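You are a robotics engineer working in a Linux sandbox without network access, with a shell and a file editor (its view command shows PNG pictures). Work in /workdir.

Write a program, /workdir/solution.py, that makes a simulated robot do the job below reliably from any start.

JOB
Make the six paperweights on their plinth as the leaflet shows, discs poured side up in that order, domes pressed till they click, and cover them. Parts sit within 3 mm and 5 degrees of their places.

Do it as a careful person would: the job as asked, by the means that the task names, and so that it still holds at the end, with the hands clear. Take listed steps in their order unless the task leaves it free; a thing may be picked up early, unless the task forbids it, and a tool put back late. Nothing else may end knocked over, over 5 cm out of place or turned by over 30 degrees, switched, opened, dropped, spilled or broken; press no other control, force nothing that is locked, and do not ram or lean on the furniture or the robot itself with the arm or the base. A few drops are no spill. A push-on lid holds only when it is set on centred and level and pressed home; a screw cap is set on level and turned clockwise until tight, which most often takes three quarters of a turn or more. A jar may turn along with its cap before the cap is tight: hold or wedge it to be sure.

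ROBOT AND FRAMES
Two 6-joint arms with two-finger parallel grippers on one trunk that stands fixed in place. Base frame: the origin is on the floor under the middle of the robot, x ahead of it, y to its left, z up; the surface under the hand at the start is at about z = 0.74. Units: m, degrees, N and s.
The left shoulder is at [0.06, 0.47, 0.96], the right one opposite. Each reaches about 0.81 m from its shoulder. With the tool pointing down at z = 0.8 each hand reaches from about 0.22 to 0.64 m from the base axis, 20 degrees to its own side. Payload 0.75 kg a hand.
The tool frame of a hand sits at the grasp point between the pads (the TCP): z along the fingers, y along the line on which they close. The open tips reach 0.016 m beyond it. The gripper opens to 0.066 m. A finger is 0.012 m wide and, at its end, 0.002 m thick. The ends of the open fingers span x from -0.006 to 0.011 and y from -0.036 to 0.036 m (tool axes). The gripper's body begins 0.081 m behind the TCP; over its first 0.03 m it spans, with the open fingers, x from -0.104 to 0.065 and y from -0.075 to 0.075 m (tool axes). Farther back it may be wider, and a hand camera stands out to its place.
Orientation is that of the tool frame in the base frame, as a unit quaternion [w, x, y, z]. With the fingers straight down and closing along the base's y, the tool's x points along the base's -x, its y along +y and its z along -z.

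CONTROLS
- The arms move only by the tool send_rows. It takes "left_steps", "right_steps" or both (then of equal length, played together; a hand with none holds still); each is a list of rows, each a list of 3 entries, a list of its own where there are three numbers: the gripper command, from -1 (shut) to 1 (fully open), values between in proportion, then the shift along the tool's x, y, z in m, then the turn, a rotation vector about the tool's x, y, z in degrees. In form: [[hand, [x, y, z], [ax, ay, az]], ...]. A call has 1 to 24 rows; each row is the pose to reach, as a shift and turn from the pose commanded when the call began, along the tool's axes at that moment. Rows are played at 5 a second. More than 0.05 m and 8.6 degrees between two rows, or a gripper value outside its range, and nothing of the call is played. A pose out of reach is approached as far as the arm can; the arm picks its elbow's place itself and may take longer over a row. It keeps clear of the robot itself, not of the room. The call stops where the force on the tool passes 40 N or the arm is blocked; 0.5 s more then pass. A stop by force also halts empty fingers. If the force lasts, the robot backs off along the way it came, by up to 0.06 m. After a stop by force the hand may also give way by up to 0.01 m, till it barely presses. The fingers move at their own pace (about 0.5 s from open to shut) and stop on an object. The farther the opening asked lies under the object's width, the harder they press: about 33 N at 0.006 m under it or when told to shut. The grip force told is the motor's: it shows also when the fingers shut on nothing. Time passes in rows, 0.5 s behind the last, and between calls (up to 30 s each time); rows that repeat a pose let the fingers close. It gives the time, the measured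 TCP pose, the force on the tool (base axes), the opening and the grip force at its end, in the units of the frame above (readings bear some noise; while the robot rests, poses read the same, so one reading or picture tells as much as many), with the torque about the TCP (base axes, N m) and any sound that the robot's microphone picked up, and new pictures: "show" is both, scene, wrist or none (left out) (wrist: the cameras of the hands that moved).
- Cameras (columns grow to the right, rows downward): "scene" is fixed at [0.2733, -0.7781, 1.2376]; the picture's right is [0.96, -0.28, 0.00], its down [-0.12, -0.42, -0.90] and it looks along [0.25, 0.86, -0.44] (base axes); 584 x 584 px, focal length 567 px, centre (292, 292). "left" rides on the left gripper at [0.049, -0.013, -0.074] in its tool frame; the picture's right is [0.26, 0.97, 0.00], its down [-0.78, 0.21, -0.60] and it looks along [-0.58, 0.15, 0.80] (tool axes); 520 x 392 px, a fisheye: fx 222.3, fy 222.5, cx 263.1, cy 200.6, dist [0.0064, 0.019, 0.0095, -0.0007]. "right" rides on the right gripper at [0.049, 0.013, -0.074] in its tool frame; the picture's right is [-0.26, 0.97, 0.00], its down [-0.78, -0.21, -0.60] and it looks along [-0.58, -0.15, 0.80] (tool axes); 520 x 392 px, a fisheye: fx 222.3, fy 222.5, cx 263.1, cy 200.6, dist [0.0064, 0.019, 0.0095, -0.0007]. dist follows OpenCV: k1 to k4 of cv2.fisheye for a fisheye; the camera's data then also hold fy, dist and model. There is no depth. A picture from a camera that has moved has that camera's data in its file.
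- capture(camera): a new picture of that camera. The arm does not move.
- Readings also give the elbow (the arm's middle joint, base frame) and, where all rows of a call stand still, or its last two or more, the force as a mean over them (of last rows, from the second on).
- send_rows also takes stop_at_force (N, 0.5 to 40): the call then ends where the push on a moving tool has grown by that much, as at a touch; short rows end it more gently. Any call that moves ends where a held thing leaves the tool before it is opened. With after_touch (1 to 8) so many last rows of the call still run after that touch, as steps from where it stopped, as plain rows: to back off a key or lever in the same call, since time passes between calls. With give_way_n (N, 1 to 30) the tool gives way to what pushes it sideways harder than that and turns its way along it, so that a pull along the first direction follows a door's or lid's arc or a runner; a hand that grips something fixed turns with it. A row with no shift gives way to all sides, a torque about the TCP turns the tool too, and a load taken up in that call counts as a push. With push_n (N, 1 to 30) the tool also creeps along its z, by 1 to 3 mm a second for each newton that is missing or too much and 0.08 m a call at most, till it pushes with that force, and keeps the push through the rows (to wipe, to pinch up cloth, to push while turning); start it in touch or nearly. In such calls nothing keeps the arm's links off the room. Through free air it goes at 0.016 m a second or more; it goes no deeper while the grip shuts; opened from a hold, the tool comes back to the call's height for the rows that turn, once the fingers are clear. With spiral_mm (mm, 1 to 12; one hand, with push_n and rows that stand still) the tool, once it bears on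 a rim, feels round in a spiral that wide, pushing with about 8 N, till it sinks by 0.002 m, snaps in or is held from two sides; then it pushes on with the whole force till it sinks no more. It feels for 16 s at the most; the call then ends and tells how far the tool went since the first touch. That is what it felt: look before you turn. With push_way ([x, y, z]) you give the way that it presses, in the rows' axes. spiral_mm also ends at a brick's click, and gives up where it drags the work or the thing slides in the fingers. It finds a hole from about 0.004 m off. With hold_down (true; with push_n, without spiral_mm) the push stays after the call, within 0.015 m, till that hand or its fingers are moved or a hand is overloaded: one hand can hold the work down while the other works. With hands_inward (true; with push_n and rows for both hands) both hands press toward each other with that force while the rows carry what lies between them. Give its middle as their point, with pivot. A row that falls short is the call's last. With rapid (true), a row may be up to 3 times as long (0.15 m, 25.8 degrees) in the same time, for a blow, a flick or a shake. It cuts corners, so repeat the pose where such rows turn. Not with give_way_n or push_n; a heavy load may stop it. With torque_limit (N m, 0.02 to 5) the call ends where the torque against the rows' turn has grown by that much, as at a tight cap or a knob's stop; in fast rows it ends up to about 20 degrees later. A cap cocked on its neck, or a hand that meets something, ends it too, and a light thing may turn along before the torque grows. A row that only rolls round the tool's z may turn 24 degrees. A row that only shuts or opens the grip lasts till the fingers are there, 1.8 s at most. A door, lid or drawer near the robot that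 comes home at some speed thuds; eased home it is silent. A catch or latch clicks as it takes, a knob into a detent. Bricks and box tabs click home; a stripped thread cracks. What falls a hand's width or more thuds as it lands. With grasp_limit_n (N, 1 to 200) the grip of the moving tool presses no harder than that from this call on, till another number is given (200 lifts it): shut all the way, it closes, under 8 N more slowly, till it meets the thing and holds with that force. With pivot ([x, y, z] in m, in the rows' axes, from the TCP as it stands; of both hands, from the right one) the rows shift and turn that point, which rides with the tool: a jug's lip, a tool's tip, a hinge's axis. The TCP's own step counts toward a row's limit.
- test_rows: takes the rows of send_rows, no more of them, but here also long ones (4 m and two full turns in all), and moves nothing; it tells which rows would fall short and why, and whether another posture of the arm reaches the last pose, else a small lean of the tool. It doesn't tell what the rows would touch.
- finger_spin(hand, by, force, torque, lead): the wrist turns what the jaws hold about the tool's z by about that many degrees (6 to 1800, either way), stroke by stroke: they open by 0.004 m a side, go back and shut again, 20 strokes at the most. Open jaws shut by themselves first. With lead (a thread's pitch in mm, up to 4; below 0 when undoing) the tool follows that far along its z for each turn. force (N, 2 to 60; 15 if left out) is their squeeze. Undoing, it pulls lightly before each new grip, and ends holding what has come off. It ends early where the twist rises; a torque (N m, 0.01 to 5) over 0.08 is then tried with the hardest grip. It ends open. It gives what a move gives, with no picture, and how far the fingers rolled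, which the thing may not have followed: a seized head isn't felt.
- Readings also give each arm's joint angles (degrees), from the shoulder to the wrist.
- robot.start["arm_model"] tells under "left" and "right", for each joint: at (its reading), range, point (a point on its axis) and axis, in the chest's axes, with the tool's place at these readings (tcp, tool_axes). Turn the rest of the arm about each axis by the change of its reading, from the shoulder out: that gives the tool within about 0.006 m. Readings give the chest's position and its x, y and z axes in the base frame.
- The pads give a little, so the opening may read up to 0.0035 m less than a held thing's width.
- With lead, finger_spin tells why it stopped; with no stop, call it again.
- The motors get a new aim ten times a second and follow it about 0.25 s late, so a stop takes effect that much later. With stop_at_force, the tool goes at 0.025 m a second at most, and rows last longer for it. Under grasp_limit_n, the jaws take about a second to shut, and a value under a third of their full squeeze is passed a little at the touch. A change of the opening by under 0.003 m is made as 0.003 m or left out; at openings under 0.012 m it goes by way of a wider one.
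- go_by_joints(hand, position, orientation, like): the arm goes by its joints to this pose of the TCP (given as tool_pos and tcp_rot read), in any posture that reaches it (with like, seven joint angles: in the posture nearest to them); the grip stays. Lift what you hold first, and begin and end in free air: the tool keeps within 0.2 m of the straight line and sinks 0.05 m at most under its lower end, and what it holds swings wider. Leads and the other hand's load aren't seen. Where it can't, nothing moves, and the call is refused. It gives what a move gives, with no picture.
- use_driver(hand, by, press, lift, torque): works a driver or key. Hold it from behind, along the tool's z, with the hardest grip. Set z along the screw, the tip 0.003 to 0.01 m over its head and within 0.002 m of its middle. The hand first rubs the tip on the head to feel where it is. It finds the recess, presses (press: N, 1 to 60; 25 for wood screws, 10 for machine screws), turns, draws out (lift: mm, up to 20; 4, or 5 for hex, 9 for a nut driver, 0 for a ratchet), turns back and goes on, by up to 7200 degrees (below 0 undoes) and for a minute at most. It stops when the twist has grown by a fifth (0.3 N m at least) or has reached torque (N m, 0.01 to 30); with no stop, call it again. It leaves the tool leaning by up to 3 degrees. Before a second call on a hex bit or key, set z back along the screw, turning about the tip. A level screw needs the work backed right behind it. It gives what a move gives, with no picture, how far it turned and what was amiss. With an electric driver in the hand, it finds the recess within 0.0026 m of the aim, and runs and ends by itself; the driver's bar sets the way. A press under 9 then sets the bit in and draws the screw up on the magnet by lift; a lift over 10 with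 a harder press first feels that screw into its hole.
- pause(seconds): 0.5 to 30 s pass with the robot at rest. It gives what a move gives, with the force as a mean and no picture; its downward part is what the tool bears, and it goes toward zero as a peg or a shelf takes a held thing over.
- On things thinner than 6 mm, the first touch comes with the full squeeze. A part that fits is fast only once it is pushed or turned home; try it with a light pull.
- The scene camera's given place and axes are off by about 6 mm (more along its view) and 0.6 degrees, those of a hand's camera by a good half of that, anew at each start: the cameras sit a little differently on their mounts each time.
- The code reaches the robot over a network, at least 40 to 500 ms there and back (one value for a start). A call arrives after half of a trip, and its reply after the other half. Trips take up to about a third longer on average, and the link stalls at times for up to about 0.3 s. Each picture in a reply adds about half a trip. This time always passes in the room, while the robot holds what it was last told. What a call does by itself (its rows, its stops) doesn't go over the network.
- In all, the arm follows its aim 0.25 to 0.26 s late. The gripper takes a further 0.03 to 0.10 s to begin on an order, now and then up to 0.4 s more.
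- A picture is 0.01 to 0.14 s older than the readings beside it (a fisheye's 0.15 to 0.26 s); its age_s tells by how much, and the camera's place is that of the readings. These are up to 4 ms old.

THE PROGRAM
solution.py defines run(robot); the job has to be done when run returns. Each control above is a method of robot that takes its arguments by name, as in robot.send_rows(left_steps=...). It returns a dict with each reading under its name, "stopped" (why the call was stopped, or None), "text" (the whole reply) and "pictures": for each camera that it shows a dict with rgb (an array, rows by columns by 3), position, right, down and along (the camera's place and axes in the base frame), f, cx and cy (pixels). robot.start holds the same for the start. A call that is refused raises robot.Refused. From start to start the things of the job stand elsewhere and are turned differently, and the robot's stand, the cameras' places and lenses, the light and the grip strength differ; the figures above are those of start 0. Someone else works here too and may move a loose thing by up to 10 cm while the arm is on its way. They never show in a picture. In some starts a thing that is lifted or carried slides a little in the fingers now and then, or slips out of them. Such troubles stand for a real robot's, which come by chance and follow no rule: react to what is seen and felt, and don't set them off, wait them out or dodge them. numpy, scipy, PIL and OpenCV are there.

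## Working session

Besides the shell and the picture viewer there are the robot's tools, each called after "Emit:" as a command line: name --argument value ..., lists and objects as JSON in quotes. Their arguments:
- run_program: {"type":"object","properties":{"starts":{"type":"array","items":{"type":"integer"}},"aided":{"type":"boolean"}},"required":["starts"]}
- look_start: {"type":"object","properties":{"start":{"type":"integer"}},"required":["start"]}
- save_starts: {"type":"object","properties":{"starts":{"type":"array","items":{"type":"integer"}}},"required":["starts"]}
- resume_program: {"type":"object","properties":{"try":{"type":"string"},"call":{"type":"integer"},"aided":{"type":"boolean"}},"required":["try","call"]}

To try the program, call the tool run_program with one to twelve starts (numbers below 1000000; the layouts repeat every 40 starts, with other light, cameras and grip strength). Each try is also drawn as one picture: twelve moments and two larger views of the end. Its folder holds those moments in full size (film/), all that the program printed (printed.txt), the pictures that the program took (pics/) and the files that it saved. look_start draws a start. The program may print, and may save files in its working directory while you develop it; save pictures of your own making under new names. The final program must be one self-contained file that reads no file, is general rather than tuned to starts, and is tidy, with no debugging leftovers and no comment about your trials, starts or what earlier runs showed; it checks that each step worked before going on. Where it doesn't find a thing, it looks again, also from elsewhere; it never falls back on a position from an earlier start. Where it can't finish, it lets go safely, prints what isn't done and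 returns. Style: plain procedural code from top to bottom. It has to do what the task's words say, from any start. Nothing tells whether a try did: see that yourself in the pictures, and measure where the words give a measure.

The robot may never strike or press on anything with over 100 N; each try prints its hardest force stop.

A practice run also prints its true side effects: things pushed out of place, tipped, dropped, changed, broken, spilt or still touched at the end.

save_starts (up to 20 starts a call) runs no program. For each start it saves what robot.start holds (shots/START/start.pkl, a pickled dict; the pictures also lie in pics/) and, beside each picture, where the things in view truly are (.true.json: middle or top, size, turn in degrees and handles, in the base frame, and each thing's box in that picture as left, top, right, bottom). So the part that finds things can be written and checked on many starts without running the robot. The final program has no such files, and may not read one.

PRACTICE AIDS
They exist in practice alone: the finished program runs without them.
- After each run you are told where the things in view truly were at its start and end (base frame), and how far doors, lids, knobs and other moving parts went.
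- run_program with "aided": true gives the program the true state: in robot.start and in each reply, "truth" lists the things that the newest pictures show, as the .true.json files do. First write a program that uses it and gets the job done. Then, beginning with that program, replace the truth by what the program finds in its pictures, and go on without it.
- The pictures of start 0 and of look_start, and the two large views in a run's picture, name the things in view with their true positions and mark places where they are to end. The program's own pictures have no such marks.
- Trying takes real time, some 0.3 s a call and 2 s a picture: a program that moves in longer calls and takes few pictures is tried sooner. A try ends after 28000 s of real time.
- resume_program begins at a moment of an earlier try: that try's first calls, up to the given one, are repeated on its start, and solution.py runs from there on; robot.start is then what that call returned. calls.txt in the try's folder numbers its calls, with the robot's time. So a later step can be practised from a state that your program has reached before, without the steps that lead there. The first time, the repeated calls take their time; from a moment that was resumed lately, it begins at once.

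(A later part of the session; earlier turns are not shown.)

View /workdir/v/a.png

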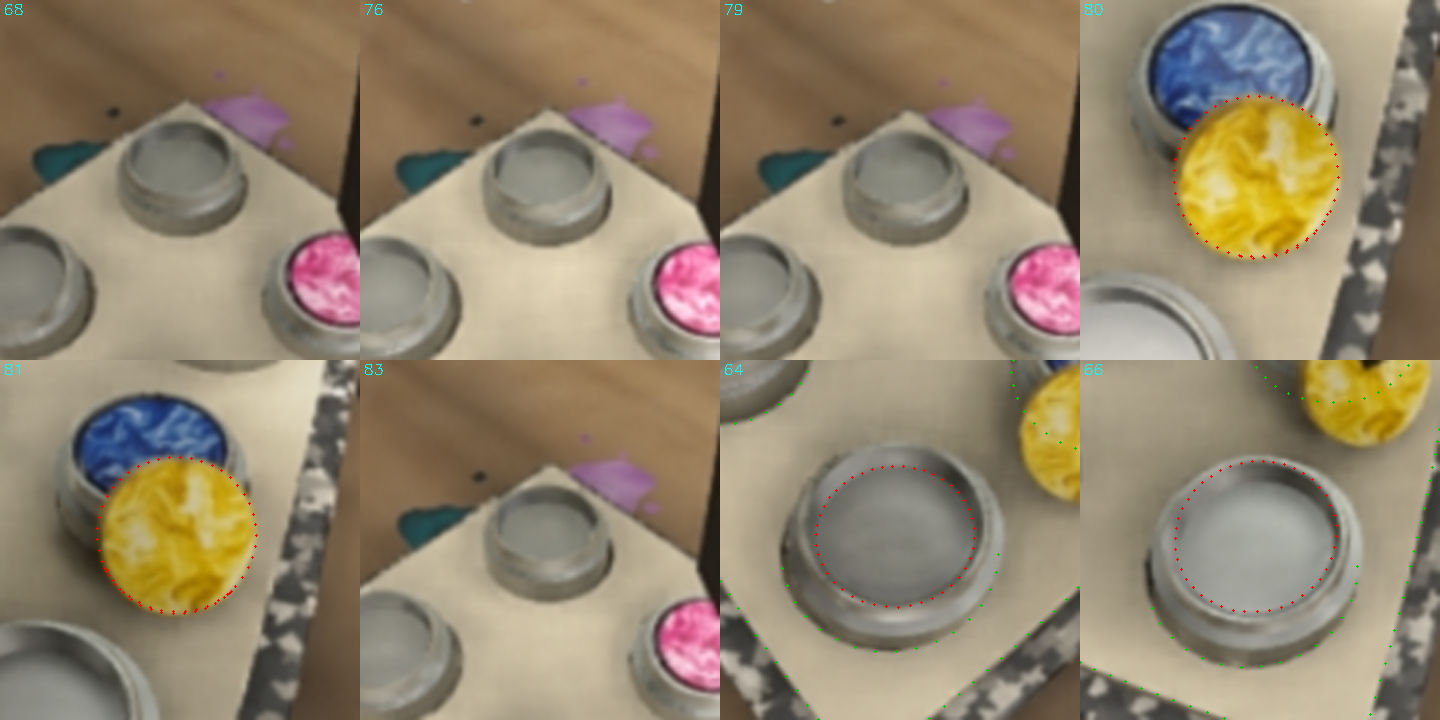

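```bash
cd /workdir; ls; wc -l src/*.py; cat src/h_parts_steps.py
```

```text
dev
pics
runs
shots
solution.py
src
start0
v
  165 src/a_head.py
  123 src/b_kin.py
  151 src/c_vision.py
  168 src/d_plinth.py
  143 src/e_parts.py
  203 src/f_motion.py
  131 src/g_plinth_steps.py
  443 src/h_parts_steps.py
  187 src/i_cover.py
   45 src/j_run.py
 1759 total


# ---------------------------------------------------------------- steps 2 to 4: taking a part

def is_placed(arm, job, fit):
    """Whether a fit lies where a part of its kind has been put already."""
    return any(flat_distance(fit['pos'], seat_of(arm, job, fit['kind'], colour)) < 0.02
               for colour, kinds in job['made'].items() if fit['kind'] in kinds)


def is_loose(arm, job, fit, name):
    """Whether a fit from close by shows a part with this name that has no place yet.

    Faint edges will do, but not on the plinth, whose recesses and speckles can look like a part.
    """
    margin = -0.07 if not is_on(arm['plinth'], fit['pos'], 0.015) else 0.07 * (name == 'setting')
    sunk = fit['pos'][2] < TABLE_Z + KNOB_Z * (name == 'knob') - 0.018
    return fit['name'] == name and is_clear(fit, margin) and not sunk and not is_placed(arm, job, fit)


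def pick_out(robot, arm, job, kind, name, view, spot, start):
    """Of the parts that a picture shows about a spot, the one with this name that is best taken next, or None.

    That is a clear one near start. A faint one gets a closer look; places that misled before count against it.
    """
    fits = find_parts(view, (spot + 0.04 * outward(arm, spot))[:2], kind, arm['plinth'])
    note('survey', name, [(p['name'], p['pos'] / MM, p['quality']) for p in fits if p['quality'] > 0.25])  #DBG
    options = []
    for fit in fits:
        pos, quality = fit['pos'], min(fit['quality'], CLEAR[kind] + 0.08)
        misses = 2 * is_placed(arm, job, fit) + sum(flat_distance(pos, other) < 0.015 for other in job['mistaken'])
        near = flat_distance(pos, arm['base']) < 0.76 and flat_distance(pos, spot) < (0.22 if kind == 'knob' else 0.16)
        if fit['name'] == name and near and misses < 2 and quality > CLEAR[kind] - 0.12:
            distance = 0 if kind == 'disc' else flat_distance(pos, start)
            options.append((misses + (not is_clear(fit)) + 3 * distance - 2 * quality, fit))
    for _, part in sorted(options, key=lambda option: option[0])[:3]:
        seen_at = part['pos']
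        if part['quality'] < CLEAR[kind] + 0.06 or is_on(arm['plinth'], seen_at, 0.015):
            view = look_at(robot, arm, seen_at, 0.17, lean=8.0)
            part = inspect_part(view, kind, seen_at, np.eye(3), 1.5 * part['doubt'])
            note('closer', part['name'], part['pos'] / MM, part['quality'], tilt_of(part['rot']))  #DBG
        if is_loose(arm, job, part, name):
            around = [fit['pos'] for fit in fits
                      if fit['quality'] > 0.3 and flat_distance(fit['pos'], part['pos']) > 0.025]
            return dict(part, rot=part['rot'] if tilt_of(part['rot']) > 15 else np.eye(3), around=around)
        job['mistaken'].append(seen_at)
    return None


def find_part(robot, arm, job, kind, name):
    """Look for a loose part: where it was last seen, then all over this arm's side, then again from other angles."""
    level, lost = RIMS[kind][3] - 0.01, job.pop('last seen', None)
    spots = [np.array([x, np.sign(arm['base'][1]) * y, level]) for x, y in SEARCH_SPOTS[kind] + WIDER_SEARCH]
    for distance, roll in ((0.26, 0.0), (0.21, 35.0)):
        if lost is not None:
            view = look_at(robot, arm, at_height(lost, level), distance, 4.0, roll, ahead=8.0)
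            part = pick_out(robot, arm, job, kind, name, view, lost, lost)
            if part:
                return part
        for spot in spots:
            view = look_at(robot, arm, spot, distance, 8.0, roll, ahead=0.0)
            part = pick_out(robot, arm, job, kind, name, view, spot, arm['base'])
            if part:
                return part
        job['mistaken'].clear()
    raise Failed(f'no loose {name} {"disc " * (kind == "disc")}was found')


def grasp_position(part, rot):
    """Where the tool has to be, in this rotation, for its fingertips to stand at their height beside a part."""
    slant = np.radians(tilt_of(-part['rot'].T @ rot))
    height = TIP_HEIGHT[part['kind']] + (3.5 * np.cos(slant) + 4.5 * np.sin(slant)) * MM
    return at_height(part['pos'], max(part['pos'][2], TABLE_Z - MM)) + part['rot'][:, 2] * height - rot @ PADS


def choose_grasp(arm, part, around, wanted_lean):
    """The tool's pose for taking a part: clear of its neighbours, near a wanted lean and, if it can be, square.

    The cover's knob is taken without a roll, since a sideways lean could put the plinth out of reach.
    """
    axis, rolls = part['rot'][:, 2], [0] if part['kind'] == 'knob' else range(-90, 91, 15)
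    for share, pitch in ((1.0, 18.0), (0.6, 13.0), (0.2, 13.0)):
        tilt, options = turn(-share * turn_of(levelling(axis))), []
        for roll in rolls:
            for lean in range(-20, 65, 2):
                rot = tilt @ gripping(arm, part['pos'], roll, lean)
                pos = grasp_position(part, rot)
                tips = [pos + rot @ [PAD_X, side * (WIDTH[part['kind']] / 2 + 10 * MM), TIP] for side in (-1, 1)]
                if can_reach(arm, pos + MM * outward(arm, pos), rot, pitch):
                    crowding = sum(max(0, 0.033 - flat_distance(tip, other)) for tip in tips for other in around) / MM
                    banking = (abs(tips[0][2] - tips[1][2]) + abs((tips[0] - tips[1]) @ axis)) / MM
                    cost = abs(lean - wanted_lean) + 0.06 * abs(roll) + 3 * crowding + 1.5 * banking
                    options.append((cost, pos, rot))
        if options:
            return min(options, key=lambda option: option[0])[1:]
    raise Setback(f'a {part["kind"]} is out of reach')


def neighbours(arm, job, part):
    """The middles of what may be in the fingers' way: other parts, the plinth's sides, and what they met before."""
    pos, rot = arm['plinth']
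    places = [other['pos'] for other in parts_on(pos, rot, job['made']) if other['kind'] == 'setting'
              and flat_distance(other['pos'], part['pos']) > 0.012]
    if part['pos'][2] < PLATE_Z - 9 * MM:
        places += list(pos + box_edges(PLINTH_HALF - 0.012, 0, (9, 6))[:, :3] @ rot.T)
    return places + part.get('around', []) + job['in the way']


def grip_part(robot, arm, job, part, rot):
    """Go down beside a part with the fingers just clear of it, and shut them on it."""
    kind, above, pos = part['kind'], tool_pose(arm)[0], grasp_position(part, rot)
    move(robot, arm, [(pos + 9 * MM * part['rot'][:, 2], rot)], grip_for(WIDTH[kind] + 14 * MM), stride=0.012)
    settle(robot, arm, np.zeros(3), pos, (2.0, 2.5, 1.0 if kind == 'disc' else 1.5))
    if tool_pose(arm)[0][2] > pos[2] + 2.8 * MM:
        ease(robot, arm, np.zeros(3), pos)
    if tool_pose(arm)[0][2] > pos[2] + 2.8 * MM:
        job['in the way'] += [pos + rot @ [PAD_X, side * (WIDTH[kind] / 2 + 20 * MM), TIP] for side in (-1, 1)]
        move(robot, arm, [(above, rot)], stride=0.012)
        raise Setback(f'the fingers do not get down beside the {kind}')
    set_opening(robot, arm, 0.0)
    now, axes = tool_pose(arm)
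    note('shut', axes.T @ (now - pos) / MM, arm['opening'] / MM, 'plan', axes.T @ (part['pos'] - now) / MM)  #DBG
    if not -4.5 * MM < arm['opening'] - WIDTH[kind] < 2 * MM:
        set_opening(robot, arm, min(max(arm['opening'], WIDTH[kind]) + 10 * MM, FULL_OPENING))
        move(robot, arm, [(above, rot)], stride=0.012)
        raise Setback(f'the {kind} was not gripped')
    place, axis = np.array([part['pos'] - now, part['rot'][:, 2]]) @ axes * [1, 0, 1]    # the pads centre and square it
    arm['held'] = dict(kind=kind, pos=place, rot=turn([0, np.arctan2(axis[0], axis[2]), 0]), width=arm['opening'],
                       upturned=part['upturned'])
    arm['clicked'] = False


def take(robot, arm, job, part, wanted_lean):
    """Measure a part from close by and grip it by its sides."""
    kind, name, around = part['kind'], part['name'], neighbours(arm, job, part)
    job['mistaken'].append(part['pos'])                # till the part is in the hand
    for _ in range(4):
        job['last seen'] = job['mistaken'][-1] = part['pos']
        pos, rot = choose_grasp(arm, part, around, wanted_lean)
        above = within_reach(arm, pos + 0.03 * part['rot'][:, 2], rot)
        view = view_of(robot, arm, travel(robot, arm, above, rot, 1.0, look=True))
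        fit = inspect_part(view, kind, part['pos'], part['rot'], part['doubt'])
        note('hover', fit['name'], 'UPTURNED' * int(fit['upturned']), fit['quality'], fit['count'], (fit['pos'] - part['pos']) / MM, fit['pos'] / MM, 'tilt', tilt_of(fit['rot']), attitude(arm, pos, rot), fit['pattern'])  #DBG
        keep('hover', fit=fit)  #DBG
        if not is_loose(arm, job, fit, name):
            raise Setback(f'the {kind} is not where it was seen')
        fit['rot'] = fit['rot'] if tilt_of(fit['rot']) > 5 else np.eye(3)
        shift, tilt = fit['pos'] - part['pos'], tilt_of(part['rot'].T @ fit['rot'])
        part = dict(fit, doubt=fit['doubt'] / 2)
        if np.hypot(*shift[:2]) < 6 * MM and abs(shift[2]) < 12 * MM and tilt < 5:
            break
    grip_part(robot, arm, job, part, rot)
    job['mistaken'].pop()


def held_pose(arm):
    pos, rot = tool_pose(arm)
    return pos + rot @ arm['held']['pos'], rot @ arm['held']['rot']


def let_go(robot, arm):
    """Open the fingers, no farther than needed, and draw them clear."""
    opening = min(arm['opening'] + (4 if arm['held']['kind'] == 'disc' else 10) * MM, FULL_OPENING)
    arm['held'] = None
    set_opening(robot, arm, opening)
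    pos, rot = tool_pose(arm)
    move(robot, arm, [(within_reach(arm, pos + 0.02 * UP, rot), rot)], stride=0.01)


def put_aside(robot, arm, job):
    """Set the held part down on the bare table near the arm, from where it can be taken with a better grip."""
    held = arm['held']
    spot = np.array([0.32, np.sign(arm['base'][1]) * 0.32, TABLE_Z + held['upturned'] * TURNING[held['kind']][0] * MM])
    options = [gripping(arm, spot, 0, lean) for lean in range(-10, 30)]
    rot = min((rot for rot in options if can_reach(arm, spot + 0.02 * UP, rot, 17.0)),
              key=lambda rot: tilt_of(rot @ held['rot']))
    rim = WIDTH[held['kind']] / 2 * np.sin(np.radians(tilt_of(rot @ held['rot'])))
    pos = spot + rim * UP - rot @ held['pos']
    travel(robot, arm, pos + 0.012 * UP, rot)
    ease(robot, arm, np.zeros(3), pos - MM * UP, push=0 * UP)
    relax(robot, arm)
    job['last seen'] = spot
    let_go(robot, arm)


def turn_over(robot, arm, job, name):
    """Turn the held part right side up: take it anew leaning far back, and roll it onto the table leaning forward."""
    kind, side = arm['held']['kind'], np.sign(arm['base'][1])
    put_aside(robot, arm, job)
    part = dict(kind=kind, pos=job['last seen'], rot=np.eye(3))
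    rot = gripping(arm, part['pos'], -90 * side - bearing(arm, part['pos']), TURNING[kind][1])
    view = view_of(robot, arm, travel(robot, arm, grasp_position(part, rot) + 0.03 * UP, rot, 1.0, look=True))
    part = measure_part(view, kind, part['pos'], np.eye(3), 1.5 * MM * UP, 30000, 5.0, upturned=True)
    note('steep', part['name'], part['quality'], part['count'], part['pos'] / MM)  #DBG
    keep('hover', fit=part)  #DBG
    if not is_loose(arm, job, part, name):
        raise Setback(f'the {kind} is not where it was put')
    grip_part(robot, arm, job, dict(part, rot=np.eye(3)), rot)

    spot = np.array([0.35, 0.2 * side, TABLE_Z + WIDTH[kind] / 2])
    upright, rot, inward = gripping(arm, spot), gripping(arm, spot, 0, TURNING[kind][2]), -outward(arm, spot)
    pos = spot - rot @ PADS
    travel(robot, arm, pos + 0.08 * UP, upright)
    swing(robot, arm, pos + 0.08 * UP, rot, -60)
    arm['held'], job['last seen'] = None, spot + 0.04 * inward
    move(robot, arm, [(pos + 6 * MM * UP, rot)], stride=0.015, push=0 * UP)
    play(robot, arm, [arm['aim']] * 3, grasp_limit_n=5)
    for draw, sink in ((15, 4), (30, 7), (45, 9)):
        move(robot, arm, [(pos + (draw * inward - sink * UP) * MM, rot)] * 2, stride=0.005, push=inward)
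        note('roll', (tool_pose(arm)[0] - pos) @ yawed(bearing(arm, spot)) / MM, arm['opening'] / MM)  #DBG
    set_opening(robot, arm, WIDTH[kind] + 16 * MM, grasp_limit_n=200)
    move(robot, arm, [(pos + 0.08 * UP + 0.04 * inward, rot)], push=0 * UP)
    swing(robot, arm, pos + 0.08 * UP, upright, 40)


# ---------------------------------------------------------------- steps 2 to 4: placing it

def seat_of(arm, job, kind, colour):
    """Where the middle of a part's underside belongs."""
    pos, rot = arm['plinth']
    return pos + rot @ job['feet'].get(colour, slot_centre(colour)) + (SEAT_HEIGHT[kind] - RECESS_DEPTH) * UP


def refit_plinth(view, arm, made):
    """Correct the plinth's pose, as this arm knows it, by a picture from close by."""
    fit = fit_plinth(view, *arm['plinth'], spread_of([0.5, 0.5, 0.8], [2.5, 2.5, 1.5]), made)
    note('   plinth', fit['quality'], fit['count'], (fit['pos'] - arm['plinth'][0]) / MM, 'tilt', tilt_of(fit['rot']))  #DBG
    DBG['plinth'] = fit  #DBG
    if fit['quality'] < 0.37 or fit['count'] < 30:
        raise PlinthMoved('the plinth is not where it was seen')
    arm['plinth'] = (fit['pos'], fit['rot'])


def fit_foot(view, arm, job, kind, colour):
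    """Measure where in its recess a setting stands, be it empty or filled."""
    pos, rot = arm['plinth']
    others = [part for part in parts_on(pos, rot, job['made']) if part['colour'] != colour]
    foot = pos + rot @ slot_centre(colour) - RECESS_DEPTH * UP
    fit = fit_part(view, kind, foot, rot, spread_of([0, 0, 0], [1.2, 1.2, 0]), others, RECESS_DEPTH)
    job['feet'][colour] = at_height(rot.T @ (fit['pos'] - pos), 0)
    note('   foot', fit['quality'], fit['count'], (fit['pos'] - foot) / MM)  #DBG


def sight_seat(robot, arm, job, colour, reply):
    """Measure in one picture how the part sits in the fingers and where the plinth is. Gives the part's seat."""
    view, kind = view_of(robot, arm, reply), arm['held']['kind']
    pos, rot = view['tool_pos'], view['tool_rot']
    fit = fit_part(view, kind, *held_pose(arm), spread_of([1, 5, 0], [2, 0.7, 2], rot), masked=False)
    if fit['quality'] < CLEAR[kind] + 0.05:
        slid = fit_part(view, kind, *held_pose(arm), spread_of([2, 15, 0], [4, 1, 4], rot), tries=24000, masked=False)
        fit = slid if slid['quality'] > fit['quality'] + 0.02 else fit
    note('   held', fit['quality'], fit['count'], rot.T @ (fit['pos'] - pos) / MM, 'tilt', np.degrees(turn_of(levelling(fit['rot'][:, 2]))) @ rot)  #DBG
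    arm['held'].update(pos=rot.T @ (fit['pos'] - pos), rot=rot.T @ fit['rot'])
    view['free'] = free_pixels(view, arm['held'])
    refit_plinth(view, arm, job['made'])
    if kind == 'disc':
        fit_foot(view, arm, job, 'setting', colour)
    note('gap', kind, colour, (fit['pos'] - seat_of(arm, job, kind, colour)) @ yawed(bearing(arm, fit['pos'])) / MM)  #DBG
    keep('gap', fits=[fit, DBG['plinth']])  #DBG
    return seat_of(arm, job, kind, colour)


def carrying_pose(arm, point, tipping):
    """The tool's pose that holds the middle of the part's underside at a point, its near edge tipped down."""
    rot = gripping(arm, point)
    level = levelling(rot @ arm['held']['rot'][:, 2]) @ rot
    rot = turn(np.radians(tipping) * np.cross(outward(arm, point), UP)) @ level
    return point - rot @ arm['held']['pos'], rot


def choose_tipping(arm, seat):
    """Whether the held part's near or far edge goes first: the one that leaves the hand leaning just a little."""
    options = []
    for tipping in (TIPPING, -TIPPING):
        pos, rot = carrying_pose(arm, seat + 0.02 * UP, tipping)
        if can_reach(arm, pos, rot, 17.0) and can_reach(arm, pos - 0.02 * UP, rot, 17.0) and tilt_of(-rot) < 23:
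            options.append((abs(attitude(arm, pos, rot)[1] - 7), tipping))
    if not options:
        raise BadGrip(f'the {arm["held"]["kind"]} needs another grip')
    return min(options)[1]


def insert(robot, arm, job, colour):
    """Land the tipped part a little off its seat, and slide it till its low edge meets the seat's wall."""
    kind = arm['held']['kind']
    mouth = MOUTH_HEIGHT[kind] - SEAT_HEIGHT[kind]
    seat = seat_of(arm, job, kind, colour)
    for _ in range(3):
        tipping = choose_tipping(arm, seat)
        way = outward(arm, seat) * np.sign(tipping) * (1 if kind == 'dome' else -1)
        above = carrying_pose(arm, seat - 3 * MM * way + (mouth + 22 * MM) * UP, tipping)
        reply = travel(robot, arm, *above, look=True)
        seat = sight_seat(robot, arm, job, colour, reply)
        if choose_tipping(arm, seat) != tipping:
            continue
        start = seat - 3 * MM * way + (mouth + 8 * MM) * UP
        move(robot, arm, [carrying_pose(arm, start, tipping)], stride=0.006)
        settle(robot, arm, arm['held']['pos'], start, (2.0, 1.2, 3.0))
        note('start', tipping, attitude(arm, *tool_pose(arm)), (held_pose(arm)[0] - seat) @ yawed(bearing(arm, seat)) / MM)  #DBG
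        landed = at_height(start, seat[2] + mouth - min(3, STROKES[kind][0][1]) * MM)
        ease(robot, arm, arm['held']['pos'], landed, push=0 * UP)
        for slide, sink in STROKES[kind]:
            ease(robot, arm, arm['held']['pos'], seat + slide * MM * way + (mouth - sink * MM) * UP, push=0 * UP)
            seat = sight_seat(robot, arm, job, colour, relax(robot, arm, look=True))
            pos, rot = held_pose(arm)
            along, middle = (pos - seat) @ way, seat[2] + mouth - pos[2]
            edge = middle + WIDTH[kind] / 2 * np.sin(np.radians(tilt_of(rot)))
            depth, (least_depth, least_along, slack) = middle if kind == 'dome' else edge, np.array(READY[kind]) * MM
            note('stroke', slide, 'along', (pos - seat) @ way / MM, 'off', flat_distance(pos, seat) / MM, 'depth', depth / MM, 'tilt', tilt_of(rot))  #DBG
            if depth > least_depth and along > least_along and flat_distance(pos, seat) < slack:
                return
            if along > (slack if edge > 3.5 * MM else 2.5 * MM):
                break
    raise BadGrip(f'the {kind} does not go in')


def look_at_seat(robot, arm, job, kind, colour, roll):
    """Fit the part at a seat from a little aside. Gives the fit, and whether it sits level and at its depth."""
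    seat = seat_of(arm, job, kind, colour)
    pos = seat + 0.062 * UP + 0.012 * outward(arm, seat)
    rot = pointing_down(arm, seat, roll, max(14, least_lean(arm, pos, roll)))
    view = view_of(robot, arm, travel(robot, arm, pos, rot, 1.0, look=True))
    made = dict(job['made'], **{colour: job['made'].get(colour, []) + [kind]})
    refit_plinth(view, arm, made)
    seat, rot = seat_of(arm, job, kind, colour), arm['plinth'][1]
    others = [part for part in parts_on(*arm['plinth'], made) if part['colour'] != colour]
    above, margin, aside, height, tilt = SEATED[kind]
    level = fit_part(view, kind, seat, rot, spread_of([0, 0, 0], [1.2, 1.2, 0.5]), others, above * MM)
    free = fit_part(view, kind, seat + 3 * MM * UP, rot, spread_of([7, 7, 0], [3, 3, 3]), others, above * MM, 24000)
    fit = level if level['quality'] > max(free['quality'] - margin, CLEAR[kind]) else free
    fit.update(name=name_part(view, fit), doubt=2 * MM * unit(seat - view['pos']))
    seated = (is_clear(fit) and flat_distance(fit['pos'], seat) < aside * MM
              and fit['pos'][2] - seat[2] < height * MM and tilt_of(rot.T @ fit['rot']) < tilt)
    note('placed', seated, kind, colour, fit['name'], *[(f['quality'], f['count'], rot.T @ (f['pos'] - seat) / MM, tilt_of(rot.T @ f['rot'])) for f in (level, free)])  #DBG
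    keep('placed', fits=[fit, DBG['plinth']])  #DBG
    if seated and kind != 'dome':
        fit_foot(view, arm, job, 'filled' if kind == 'disc' else kind, colour)
    return fit, seated


def touch_top(robot, arm, top):
    """Bring the shut fingertips down on a point."""
    rot = pointing_down(arm, top, 0, least_lean(arm, top + TIP * UP) + 3)
    move(robot, arm, [(top + 11.5 * MM * UP - rot @ FINGERTIPS, rot)], -1.0, stride=0.008)
    settle(robot, arm, FINGERTIPS, top + 6.5 * MM * UP, (1.5, 1.5, 3.0))
    return ease(robot, arm, FINGERTIPS, top - 1.5 * MM * UP, push=0 * UP)


def press_dome(robot, arm, dome):
    """Press on a dome's top, harder by steps, till it clicks."""
    reply = touch_top(robot, arm, dome['pos'] + 22 * MM * dome['rot'][:, 2])
    for force in (6, 11, 16, 20, 24, 27):
        if arm['clicked'] or reply['stopped']:
            break
        reply = follow(robot, arm, [arm['joints']] * 4, push=-force * UP)
        note('press', force, (tool_pose(arm)[0] + tool_pose(arm)[1] @ FINGERTIPS - dome['pos']) @ yawed(bearing(arm, dome['pos'])) / MM, reply[arm['name'] + '_contact_force'])  #DBG
    follow(robot, arm, [arm['joints']] * 3, push=0 * UP)


def nudge_disc(robot, arm, disc, colour):
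    """Slide a disc that has caught on its setting's rim toward the middle of the recess, with the fingertips on it."""
    pos, rot = arm['plinth']
    top = disc['pos'] + 7 * MM * disc['rot'][:, 2]
    shift = at_height(pos + rot @ slot_centre(colour) - disc['pos'], 0)
    touch_top(robot, arm, top)
    start = tool_pose(arm)[0]
    for beyond in (2, 5, 8):
        ease(robot, arm, FINGERTIPS, top + shift + beyond * MM * unit(shift) - 2 * MM * UP, push=0.5 * unit(shift))
        note('nudge', shift / MM, (tool_pose(arm)[0] - start) / MM, (tool_pose(arm)[0] + tool_pose(arm)[1] @ FINGERTIPS - top) / MM)  #DBG
        if (tool_pose(arm)[0] - start - shift) @ unit(shift) > 0:
            break
    relax(robot, arm)


def finish_part(robot, arm, job, kind, colour):
    """See from several sides that a part sits in its place; press a dome home, and free a disc that has caught.

    Gives whether that is done, and else the part if it lies close by.
    """
    name = colour if kind == 'disc' else kind
    for looks, roll in enumerate((0, 30, -30, 0, 30, -30)):
        fit, seated = look_at_seat(robot, arm, job, kind, colour, roll)
        found = is_clear(fit) and fit['name'] == name
        if found and seated and kind == 'dome' and not arm['clicked']:
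            press_dome(robot, arm, fit)
        if found and seated and (kind != 'dome' or arm['clicked']):
            return True, None
        if found and kind == 'disc' and looks > 0:
            nudge_disc(robot, arm, fit, colour)
        elif looks > 1:
            break
    return False, fit if found and kind != 'disc' else None


def add_part(robot, arm, job, kind, colour):
    """Fetch a part and put it in its place. After a setback, go on from how things stand, and vary the grip's lean."""
    name = colour if kind == 'disc' else kind
    job['mistaken'], job['in the way'], trouble, at_seat, stray = [], [], None, False, None
    for attempt in range(14):
        note('=====', kind, colour)  #DBG
        keep('state', job=job, kind=kind, colour=colour, call=DBG['call'])  #DBG
        try:
            if isinstance(trouble, PlinthMoved):
                follow_plinth(robot, arm, job)
            if isinstance(trouble, BadGrip):
                put_aside(robot, arm, job)
            seat, trouble = seat_of(arm, job, kind, colour), None
            if not at_seat:
                if not arm['held']:
                    part, stray = stray or find_part(robot, arm, job, kind, name), None
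                    take(robot, arm, job, part, max(0, least_lean(arm, seat + 0.015 * UP) - 6) + attempt // 2 % 3 * 3)
                if arm['held']['upturned']:
                    turn_over(robot, arm, job, name)
                    continue
                insert(robot, arm, job, colour)
                at_seat = True
                let_go(robot, arm)
            done, stray = finish_part(robot, arm, job, kind, colour)
            if done:
                job['made'].setdefault(colour, []).append(kind)
                job.pop('last seen', None)
                return
            job['last seen'], at_seat = seat, False
        except Slipped as slip:
            note('SLIP', tool_pose(arm)[0] / MM)  #DBG
            trouble, job['last seen'] = slip, tool_pose(arm)[0]
            at_seat = flat_distance(job['last seen'], seat_of(arm, job, kind, colour)) < 0.02
        except Setback as setback:
            note('SETBACK', setback)  #DBG
            trouble = setback
    raise Failed(f'the {kind} of the {colour} paperweight could not be placed')


def follow_plinth(robot, arm, job):
    """Find the plinth anew, and draw it back if it has left the place that both hands reach."""
    if holds_cover(arm):
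        set_cover_aside(robot, arm, job)
    find_plinth(robot, arm, job)
    arm['plinth'] = job['plinth']
    if flat_distance(job['plinth'][0], plinth_goal(*job['plinth'])) > 0.025:
        if arm['held']:
            put_aside(robot, arm, job)
        bring_plinth(robot, job)
```

```bash
cd /workdir; cat src/i_cover.py src/j_run.py
```

```text
# ---------------------------------------------------------------- step 5: the cover

def fit_walls(view, pos, rot, spread, tries=12000):
    """Fit the cover's upper edges, faint steps in tint and shade. Its pose counts from under the knob."""
    edges = np.vstack([box_edges(COVER_HALF, COVER_HEIGHT - KNOB_Z, (70, 48)),
                       box_edges(COVER_HALF - COVER_WALL, COVER_HEIGHT - COVER_WALL - KNOB_Z, (24, 16))])
    image = np.dstack([70 * warmth(view['image']), 40 * np.log(view['image'].mean(2) + 8)]).astype(np.float32)
    return fit_edges(view, lambda *_: edges, pos, rot, spread, image, faint=0.6, tries=tries)


def measure_cover(robot, arm, pos, yaws):
    """Look down on the standing cover, and fit its knob and then its walls, trying each of the yaws."""
    view = look_at(robot, arm, pos, 0.16, lean=3.0, ahead=11.0)
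    knob = measure_part(view, 'knob', pos, np.eye(3), 3 * MM * unit(pos - view['pos']))
    for tilt, tries in ((1.5, 6000), (8, 40000)):
        spread = spread_of([tilt, tilt, 4], [0.5, 0.5, 0.5])
        fits = [fit_walls(view, knob['pos'], yawed(yaw), spread, tries) for yaw in yaws]
        walls = max(fits, key=lambda fit: fit['quality'] * (fit['count'] > 50))
        if walls['quality'] > 0.45:
            break
    note('cover', knob['name'], knob['quality'], knob['pos'] / MM, knob.get('tone'), yaw_of(walls['rot']), tilt_of(walls['rot']), walls['count'], [f['quality'] for f in fits])  #DBG
    keep('fit', fits=[walls, knob])  #DBG
    if not is_clear(knob) or walls['quality'] < 0.4:
        raise Setback('the cover is not where it was seen')
    return dict(knob, pos=(knob['pos'] + walls['pos']) / 2, rot=walls['rot'], walls=walls['quality']), view


def sight_cover(robot, arm, reply):
    """Measure how the cover hangs in the fingers. Gives the picture."""
    view = view_of(robot, arm, reply)
    pos, rot = view['tool_pos'], view['tool_rot']
    knob = fit_part(view, 'knob', *held_pose(arm), spread_of([0, 0, 0], [1.5, 0.6, 1.5], rot), masked=False)
    walls = fit_walls(view, knob['pos'], knob['rot'], spread_of([0.7, 1.5, 1.0], [0.3, 0.3, 0.3], rot))
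    if walls['quality'] < 0.45:
        walls = fit_walls(view, knob['pos'], knob['rot'], spread_of([3, 7, 5], [0.3, 0.3, 0.3], rot), tries=40000)
    note('   hangs', knob['quality'], walls['quality'], walls['count'], rot.T @ (knob['pos'] - pos) / MM, np.degrees(turn_of(knob['rot'].T @ walls['rot'])))  #DBG
    DBG['cover'] = [walls, knob]  #DBG
    keep('fit', fits=DBG['cover'])  #DBG
    arm['held'].update(pos=rot.T @ (knob['pos'] - pos), rot=rot.T @ (walls if walls['quality'] > 0.4 else knob)['rot'])
    return view


def holding_pose(arm, pos, rot):
    """The tool's pose that puts what it holds at a pose."""
    axes = rot @ arm['held']['rot'].T
    return pos - axes @ arm['held']['pos'], axes


def cover_seat(arm, yaw):
    """The pose that the cover has on the plinth's ledge, in the turn nearer to a yaw."""
    pos, rot = arm['plinth']
    return pos + (KNOB_Z - LEDGE_DEPTH) * rot[:, 2], facing(rot, yaw)


def is_over_plate(arm, pos, rot, height):
    """Whether the cover's walls go round the plate, with no corner more than a height over the ledge."""
    seat, axes = cover_seat(arm, yaw_of(rot))
    corners = np.array([np.r_[(COVER_HALF - COVER_WALL) * (x, y), -KNOB_Z] for x in (-1, 1) for y in (-1, 1)])
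    feet = (corners @ rot.T + pos - seat) @ axes
    note('   misfit', axes.T @ (pos - seat) / MM, np.degrees(turn_of(axes.T @ rot)), (PLATE_HALF - np.abs(feet[:, :2])).max() / MM, (feet[:, 2] + KNOB_Z) / MM)  #DBG
    return (PLATE_HALF - np.abs(feet[:, :2])).max() < 1.5 * MM and feet[:, 2].max() + KNOB_Z < height


def is_covered(view, arm, job, cover):
    """Whether a picture shows the standing cover down on the ledge. It counts as level unless a tilt fits better."""
    refit_plinth(view, arm, job['made'])
    keep('fit', fits=[DBG['plinth']])  #DBG
    level = fit_walls(view, *cover_seat(arm, yaw_of(cover['rot'])), spread_of([0.2, 0.2, 0.6], [1.2, 1.2, 0.5]))
    note('level', level['quality'], cover['walls'])  #DBG
    rot = level['rot'] if level['quality'] > cover['walls'] - 0.04 else cover['rot']
    return is_over_plate(arm, cover['pos'], rot, 3.5 * MM)


def draw_cover_nearer(robot, arm, job):
    """Set the cover down a little nearer, where the hand can take it with less lean."""
    pos, rot = held_pose(arm)
    job['last seen'] = pos - 0.042 * unit(np.array([1.0, 0, 0]) + 0.5 * outward(arm, pos))
    move(robot, arm, [holding_pose(arm, place + 0.008 * UP, rot) for place in (pos, job['last seen'])], stride=0.012)
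    ease(robot, arm, arm['held']['pos'], job['last seen'] - 2 * MM * UP, push=-COVER_WEIGHT * UP)
    let_go(robot, arm)


def set_cover_aside(robot, arm, job):
    """Take the cover back to where it stood, and let go of it there."""
    pos, rot = held_pose(arm)
    home, axes = job['cover stood']
    high = PLATE_Z + KNOB_Z + 0.046
    axes = facing(axes, yaw_of(rot) + bearing(arm, home) - bearing(arm, pos))
    move(robot, arm, [holding_pose(arm, at_height(pos, high), rot), holding_pose(arm, at_height(home, high), axes),
                      holding_pose(arm, home + 0.008 * UP, axes)], stride=0.02)
    ease(robot, arm, arm['held']['pos'], home - 2 * MM * UP, push=-COVER_WEIGHT * UP)
    job['last seen'] = home
    let_go(robot, arm)


def carry_cover(robot, arm, job):
    """Lift the cover, draw it in, and take it over the plinth, keeping it level."""
    pos, rot = held_pose(arm)
    seat, axes = cover_seat(arm, yaw_of(rot) + bearing(arm, arm['plinth'][0]) - bearing(arm, pos))
    if flat_distance(pos, seat) < 8 * MM and abs(yaw_of(rot.T @ axes)) < 4:
        return
    high, rot = seat[2] + 0.056, levelling(rot[:, 2]) @ rot
    inside = at_height(pos, high) - max(0.0, flat_distance(pos, arm['base']) - 0.6) * outward(arm, pos)
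    rise = high if flat_distance(pos, seat) < 0.3 else min(high, pos[2] + 0.018)
    lifted, tool = holding_pose(arm, at_height(pos, rise), rot)
    move(robot, arm, [(within_reach(arm, lifted, tool), tool), holding_pose(arm, inside, rot)], stride=0.015)
    reply = move(robot, arm, [holding_pose(arm, at_height(seat, high), axes)], look=True, stride=0.02)
    sight_cover_seat(robot, arm, job, reply)


def sight_cover_seat(robot, arm, job, reply):
    """Measure the held cover and the plinth under it in one picture. Gives the cover's seat."""
    refit_plinth(sight_cover(robot, arm, reply), arm, job['made'])
    keep('fit', fits=DBG['cover'] + [DBG['plinth']])  #DBG
    return cover_seat(arm, yaw_of(held_pose(arm)[1]))


def lower_cover(robot, arm, job):
    """Line the cover up just over the plate and lower it; slide it to and fro if a wall comes to rest on the plate."""
    seat, axes = cover_seat(arm, yaw_of(held_pose(arm)[1]))
    for _ in range(4):
        for _ in range(4):
            above = holding_pose(arm, seat + (LEDGE_DEPTH + 8 * MM) * UP, axes)
            seat, axes = sight_cover_seat(robot, arm, job, move(robot, arm, [above], look=True, stride=0.008))
            twist = np.degrees(turn_of(axes.T @ held_pose(arm)[1]))
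            note('twist', twist, (held_pose(arm)[0] - seat) @ yawed(bearing(arm, seat)) / MM)  #DBG
            if abs(twist[2]) < 0.35 and np.hypot(*twist[:2]) < 1.0 and flat_distance(held_pose(arm)[0], seat) < 4 * MM:
                break
        if np.abs(twist).max() > 3.5 or flat_distance(held_pose(arm)[0], seat) > 0.015:
            raise BadGrip('the cover does not line up')
        foot = arm['held']['pos'] - KNOB_Z * arm['held']['rot'][:, 2]
        settle(robot, arm, foot, seat - KNOB_Z * axes[:, 2] + (LEDGE_DEPTH + 4.5 * MM) * UP, (0.9, 0.6, 2.0))
        way, beyond = outward(arm, seat), 0.7 * MM
        for _ in range(3):
            to = seat - KNOB_Z * axes[:, 2] + (LEDGE_DEPTH - 5 * MM) * UP - beyond * way
            seat, axes = sight_cover_seat(robot, arm, job, ease(robot, arm, foot, to, look=True, push=0 * UP))
            pos, rot = held_pose(arm)
            beyond = np.clip((pos - KNOB_Z * rot[:, 2] - seat + KNOB_Z * axes[:, 2]) @ way, -2 * MM, 2 * MM)
            if is_over_plate(arm, pos, rot, LEDGE_DEPTH - 1.5 * MM):
                to = seat - KNOB_Z * axes[:, 2] - 2 * MM * UP - 0.7 * MM * way
                ease(robot, arm, foot, to, push=-COVER_WEIGHT * UP)
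                note('down', (held_pose(arm)[0] - seat) / MM)  #DBG
                return


def add_cover(robot, arm, job):
    """Set the cover on the plinth's ledge, and take it up again as long as it does not sit there."""
    job['mistaken'], job['in the way'], trouble, cover, drawn = [], [], None, None, False
    for _ in range(8):
        note('===== cover')  #DBG
        try:
            if isinstance(trouble, PlinthMoved):
                follow_plinth(robot, arm, job)
            if isinstance(trouble, BadGrip):
                set_cover_aside(robot, arm, job)
            trouble = None
            if not arm['held']:
                if cover is None:
                    knob = find_part(robot, arm, job, 'knob', 'knob')
                    job['mistaken'].append(knob['pos'])
                    cover = measure_cover(robot, arm, knob['pos'], range(0, 180, 10))[0]
                    job['mistaken'].pop()
                knob, rot, cover = dict(cover, rot=np.eye(3)), cover['rot'], None
                take(robot, arm, job, knob, 0)
                arm['held']['rot'] = tool_pose(arm)[1].T @ rot
                if 'cover stood' not in job or flat_distance(held_pose(arm)[0], arm['plinth'][0]) > 0.25:
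                    job['cover stood'] = held_pose(arm)
                if attitude(arm, *tool_pose(arm))[1] > 25 and not drawn:
                    draw_cover_nearer(robot, arm, job)
                    drawn = True
                    continue
                sight_cover(robot, arm, dict(pictures={}))
            carry_cover(robot, arm, job)
            lower_cover(robot, arm, job)
            job['last seen'], rot = held_pose(arm)
            let_go(robot, arm)
            cover, view = measure_cover(robot, arm, job['last seen'], [yaw_of(rot)])
            if is_covered(view, arm, job, cover):
                return
        except Setback as setback:
            note('SETBACK', setback)  #DBG
            trouble = setback
            if isinstance(setback, Slipped):
                job['last seen'] = tool_pose(arm)[0]
    raise Failed('the cover does not sit on the plinth')


# ---------------------------------------------------------------- the job

def persist(step, *arguments):
    """Do a step, and do it anew after a setback."""
    for _ in range(3):
        try:
            return step(*arguments)
        except Setback as setback:
            note('SETBACK', setback)  #DBG
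            trouble = setback
    raise Failed(str(trouble))


def withdraw(robot, arm, job):
    """Set down what the hand still holds, and take the hand clear of the work."""
    if holds_cover(arm):
        set_cover_aside(robot, arm, job)
    elif arm['held']:
        put_aside(robot, arm, job)
    park(robot, arm)


def run(robot):
    arms = {name: make_arm(robot.start, name) for name in ('left', 'right')}
    job = dict(arms=arms, stand=0, made={}, feet={})
    parts = [(kind, colour) for kind in ('setting', 'disc', 'dome') for colour in PLACES]
    try:
        persist(bring_plinth, robot, job)
        for kind, colour in parts:
            arm = arms['right' if kind == 'disc' else 'left']
            add_part(robot, arm, job, kind, colour)
            if all(kind in job['made'].get(other, []) for other in PLACES):
                persist(park, robot, arm)
        keep('state', job=job, kind='cover', colour='', call=DBG['call'])  #DBG
        add_cover(robot, arms['right'], job)
    except (Failed, robot.Refused) as reason:
        missing = [f'{colour} {kind}' for kind, colour in parts if kind not in job['made'].get(colour, [])]
        print(f'Stopped: {reason}. Not done: {", ".join(missing + ["cover"])}.')
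    for arm in arms.values():
        try:
            persist(withdraw, robot, arm, job)
        except (Failed, robot.Refused) as reason:
            print(f'The {arm["name"]} hand is not clear: {reason}.')
```

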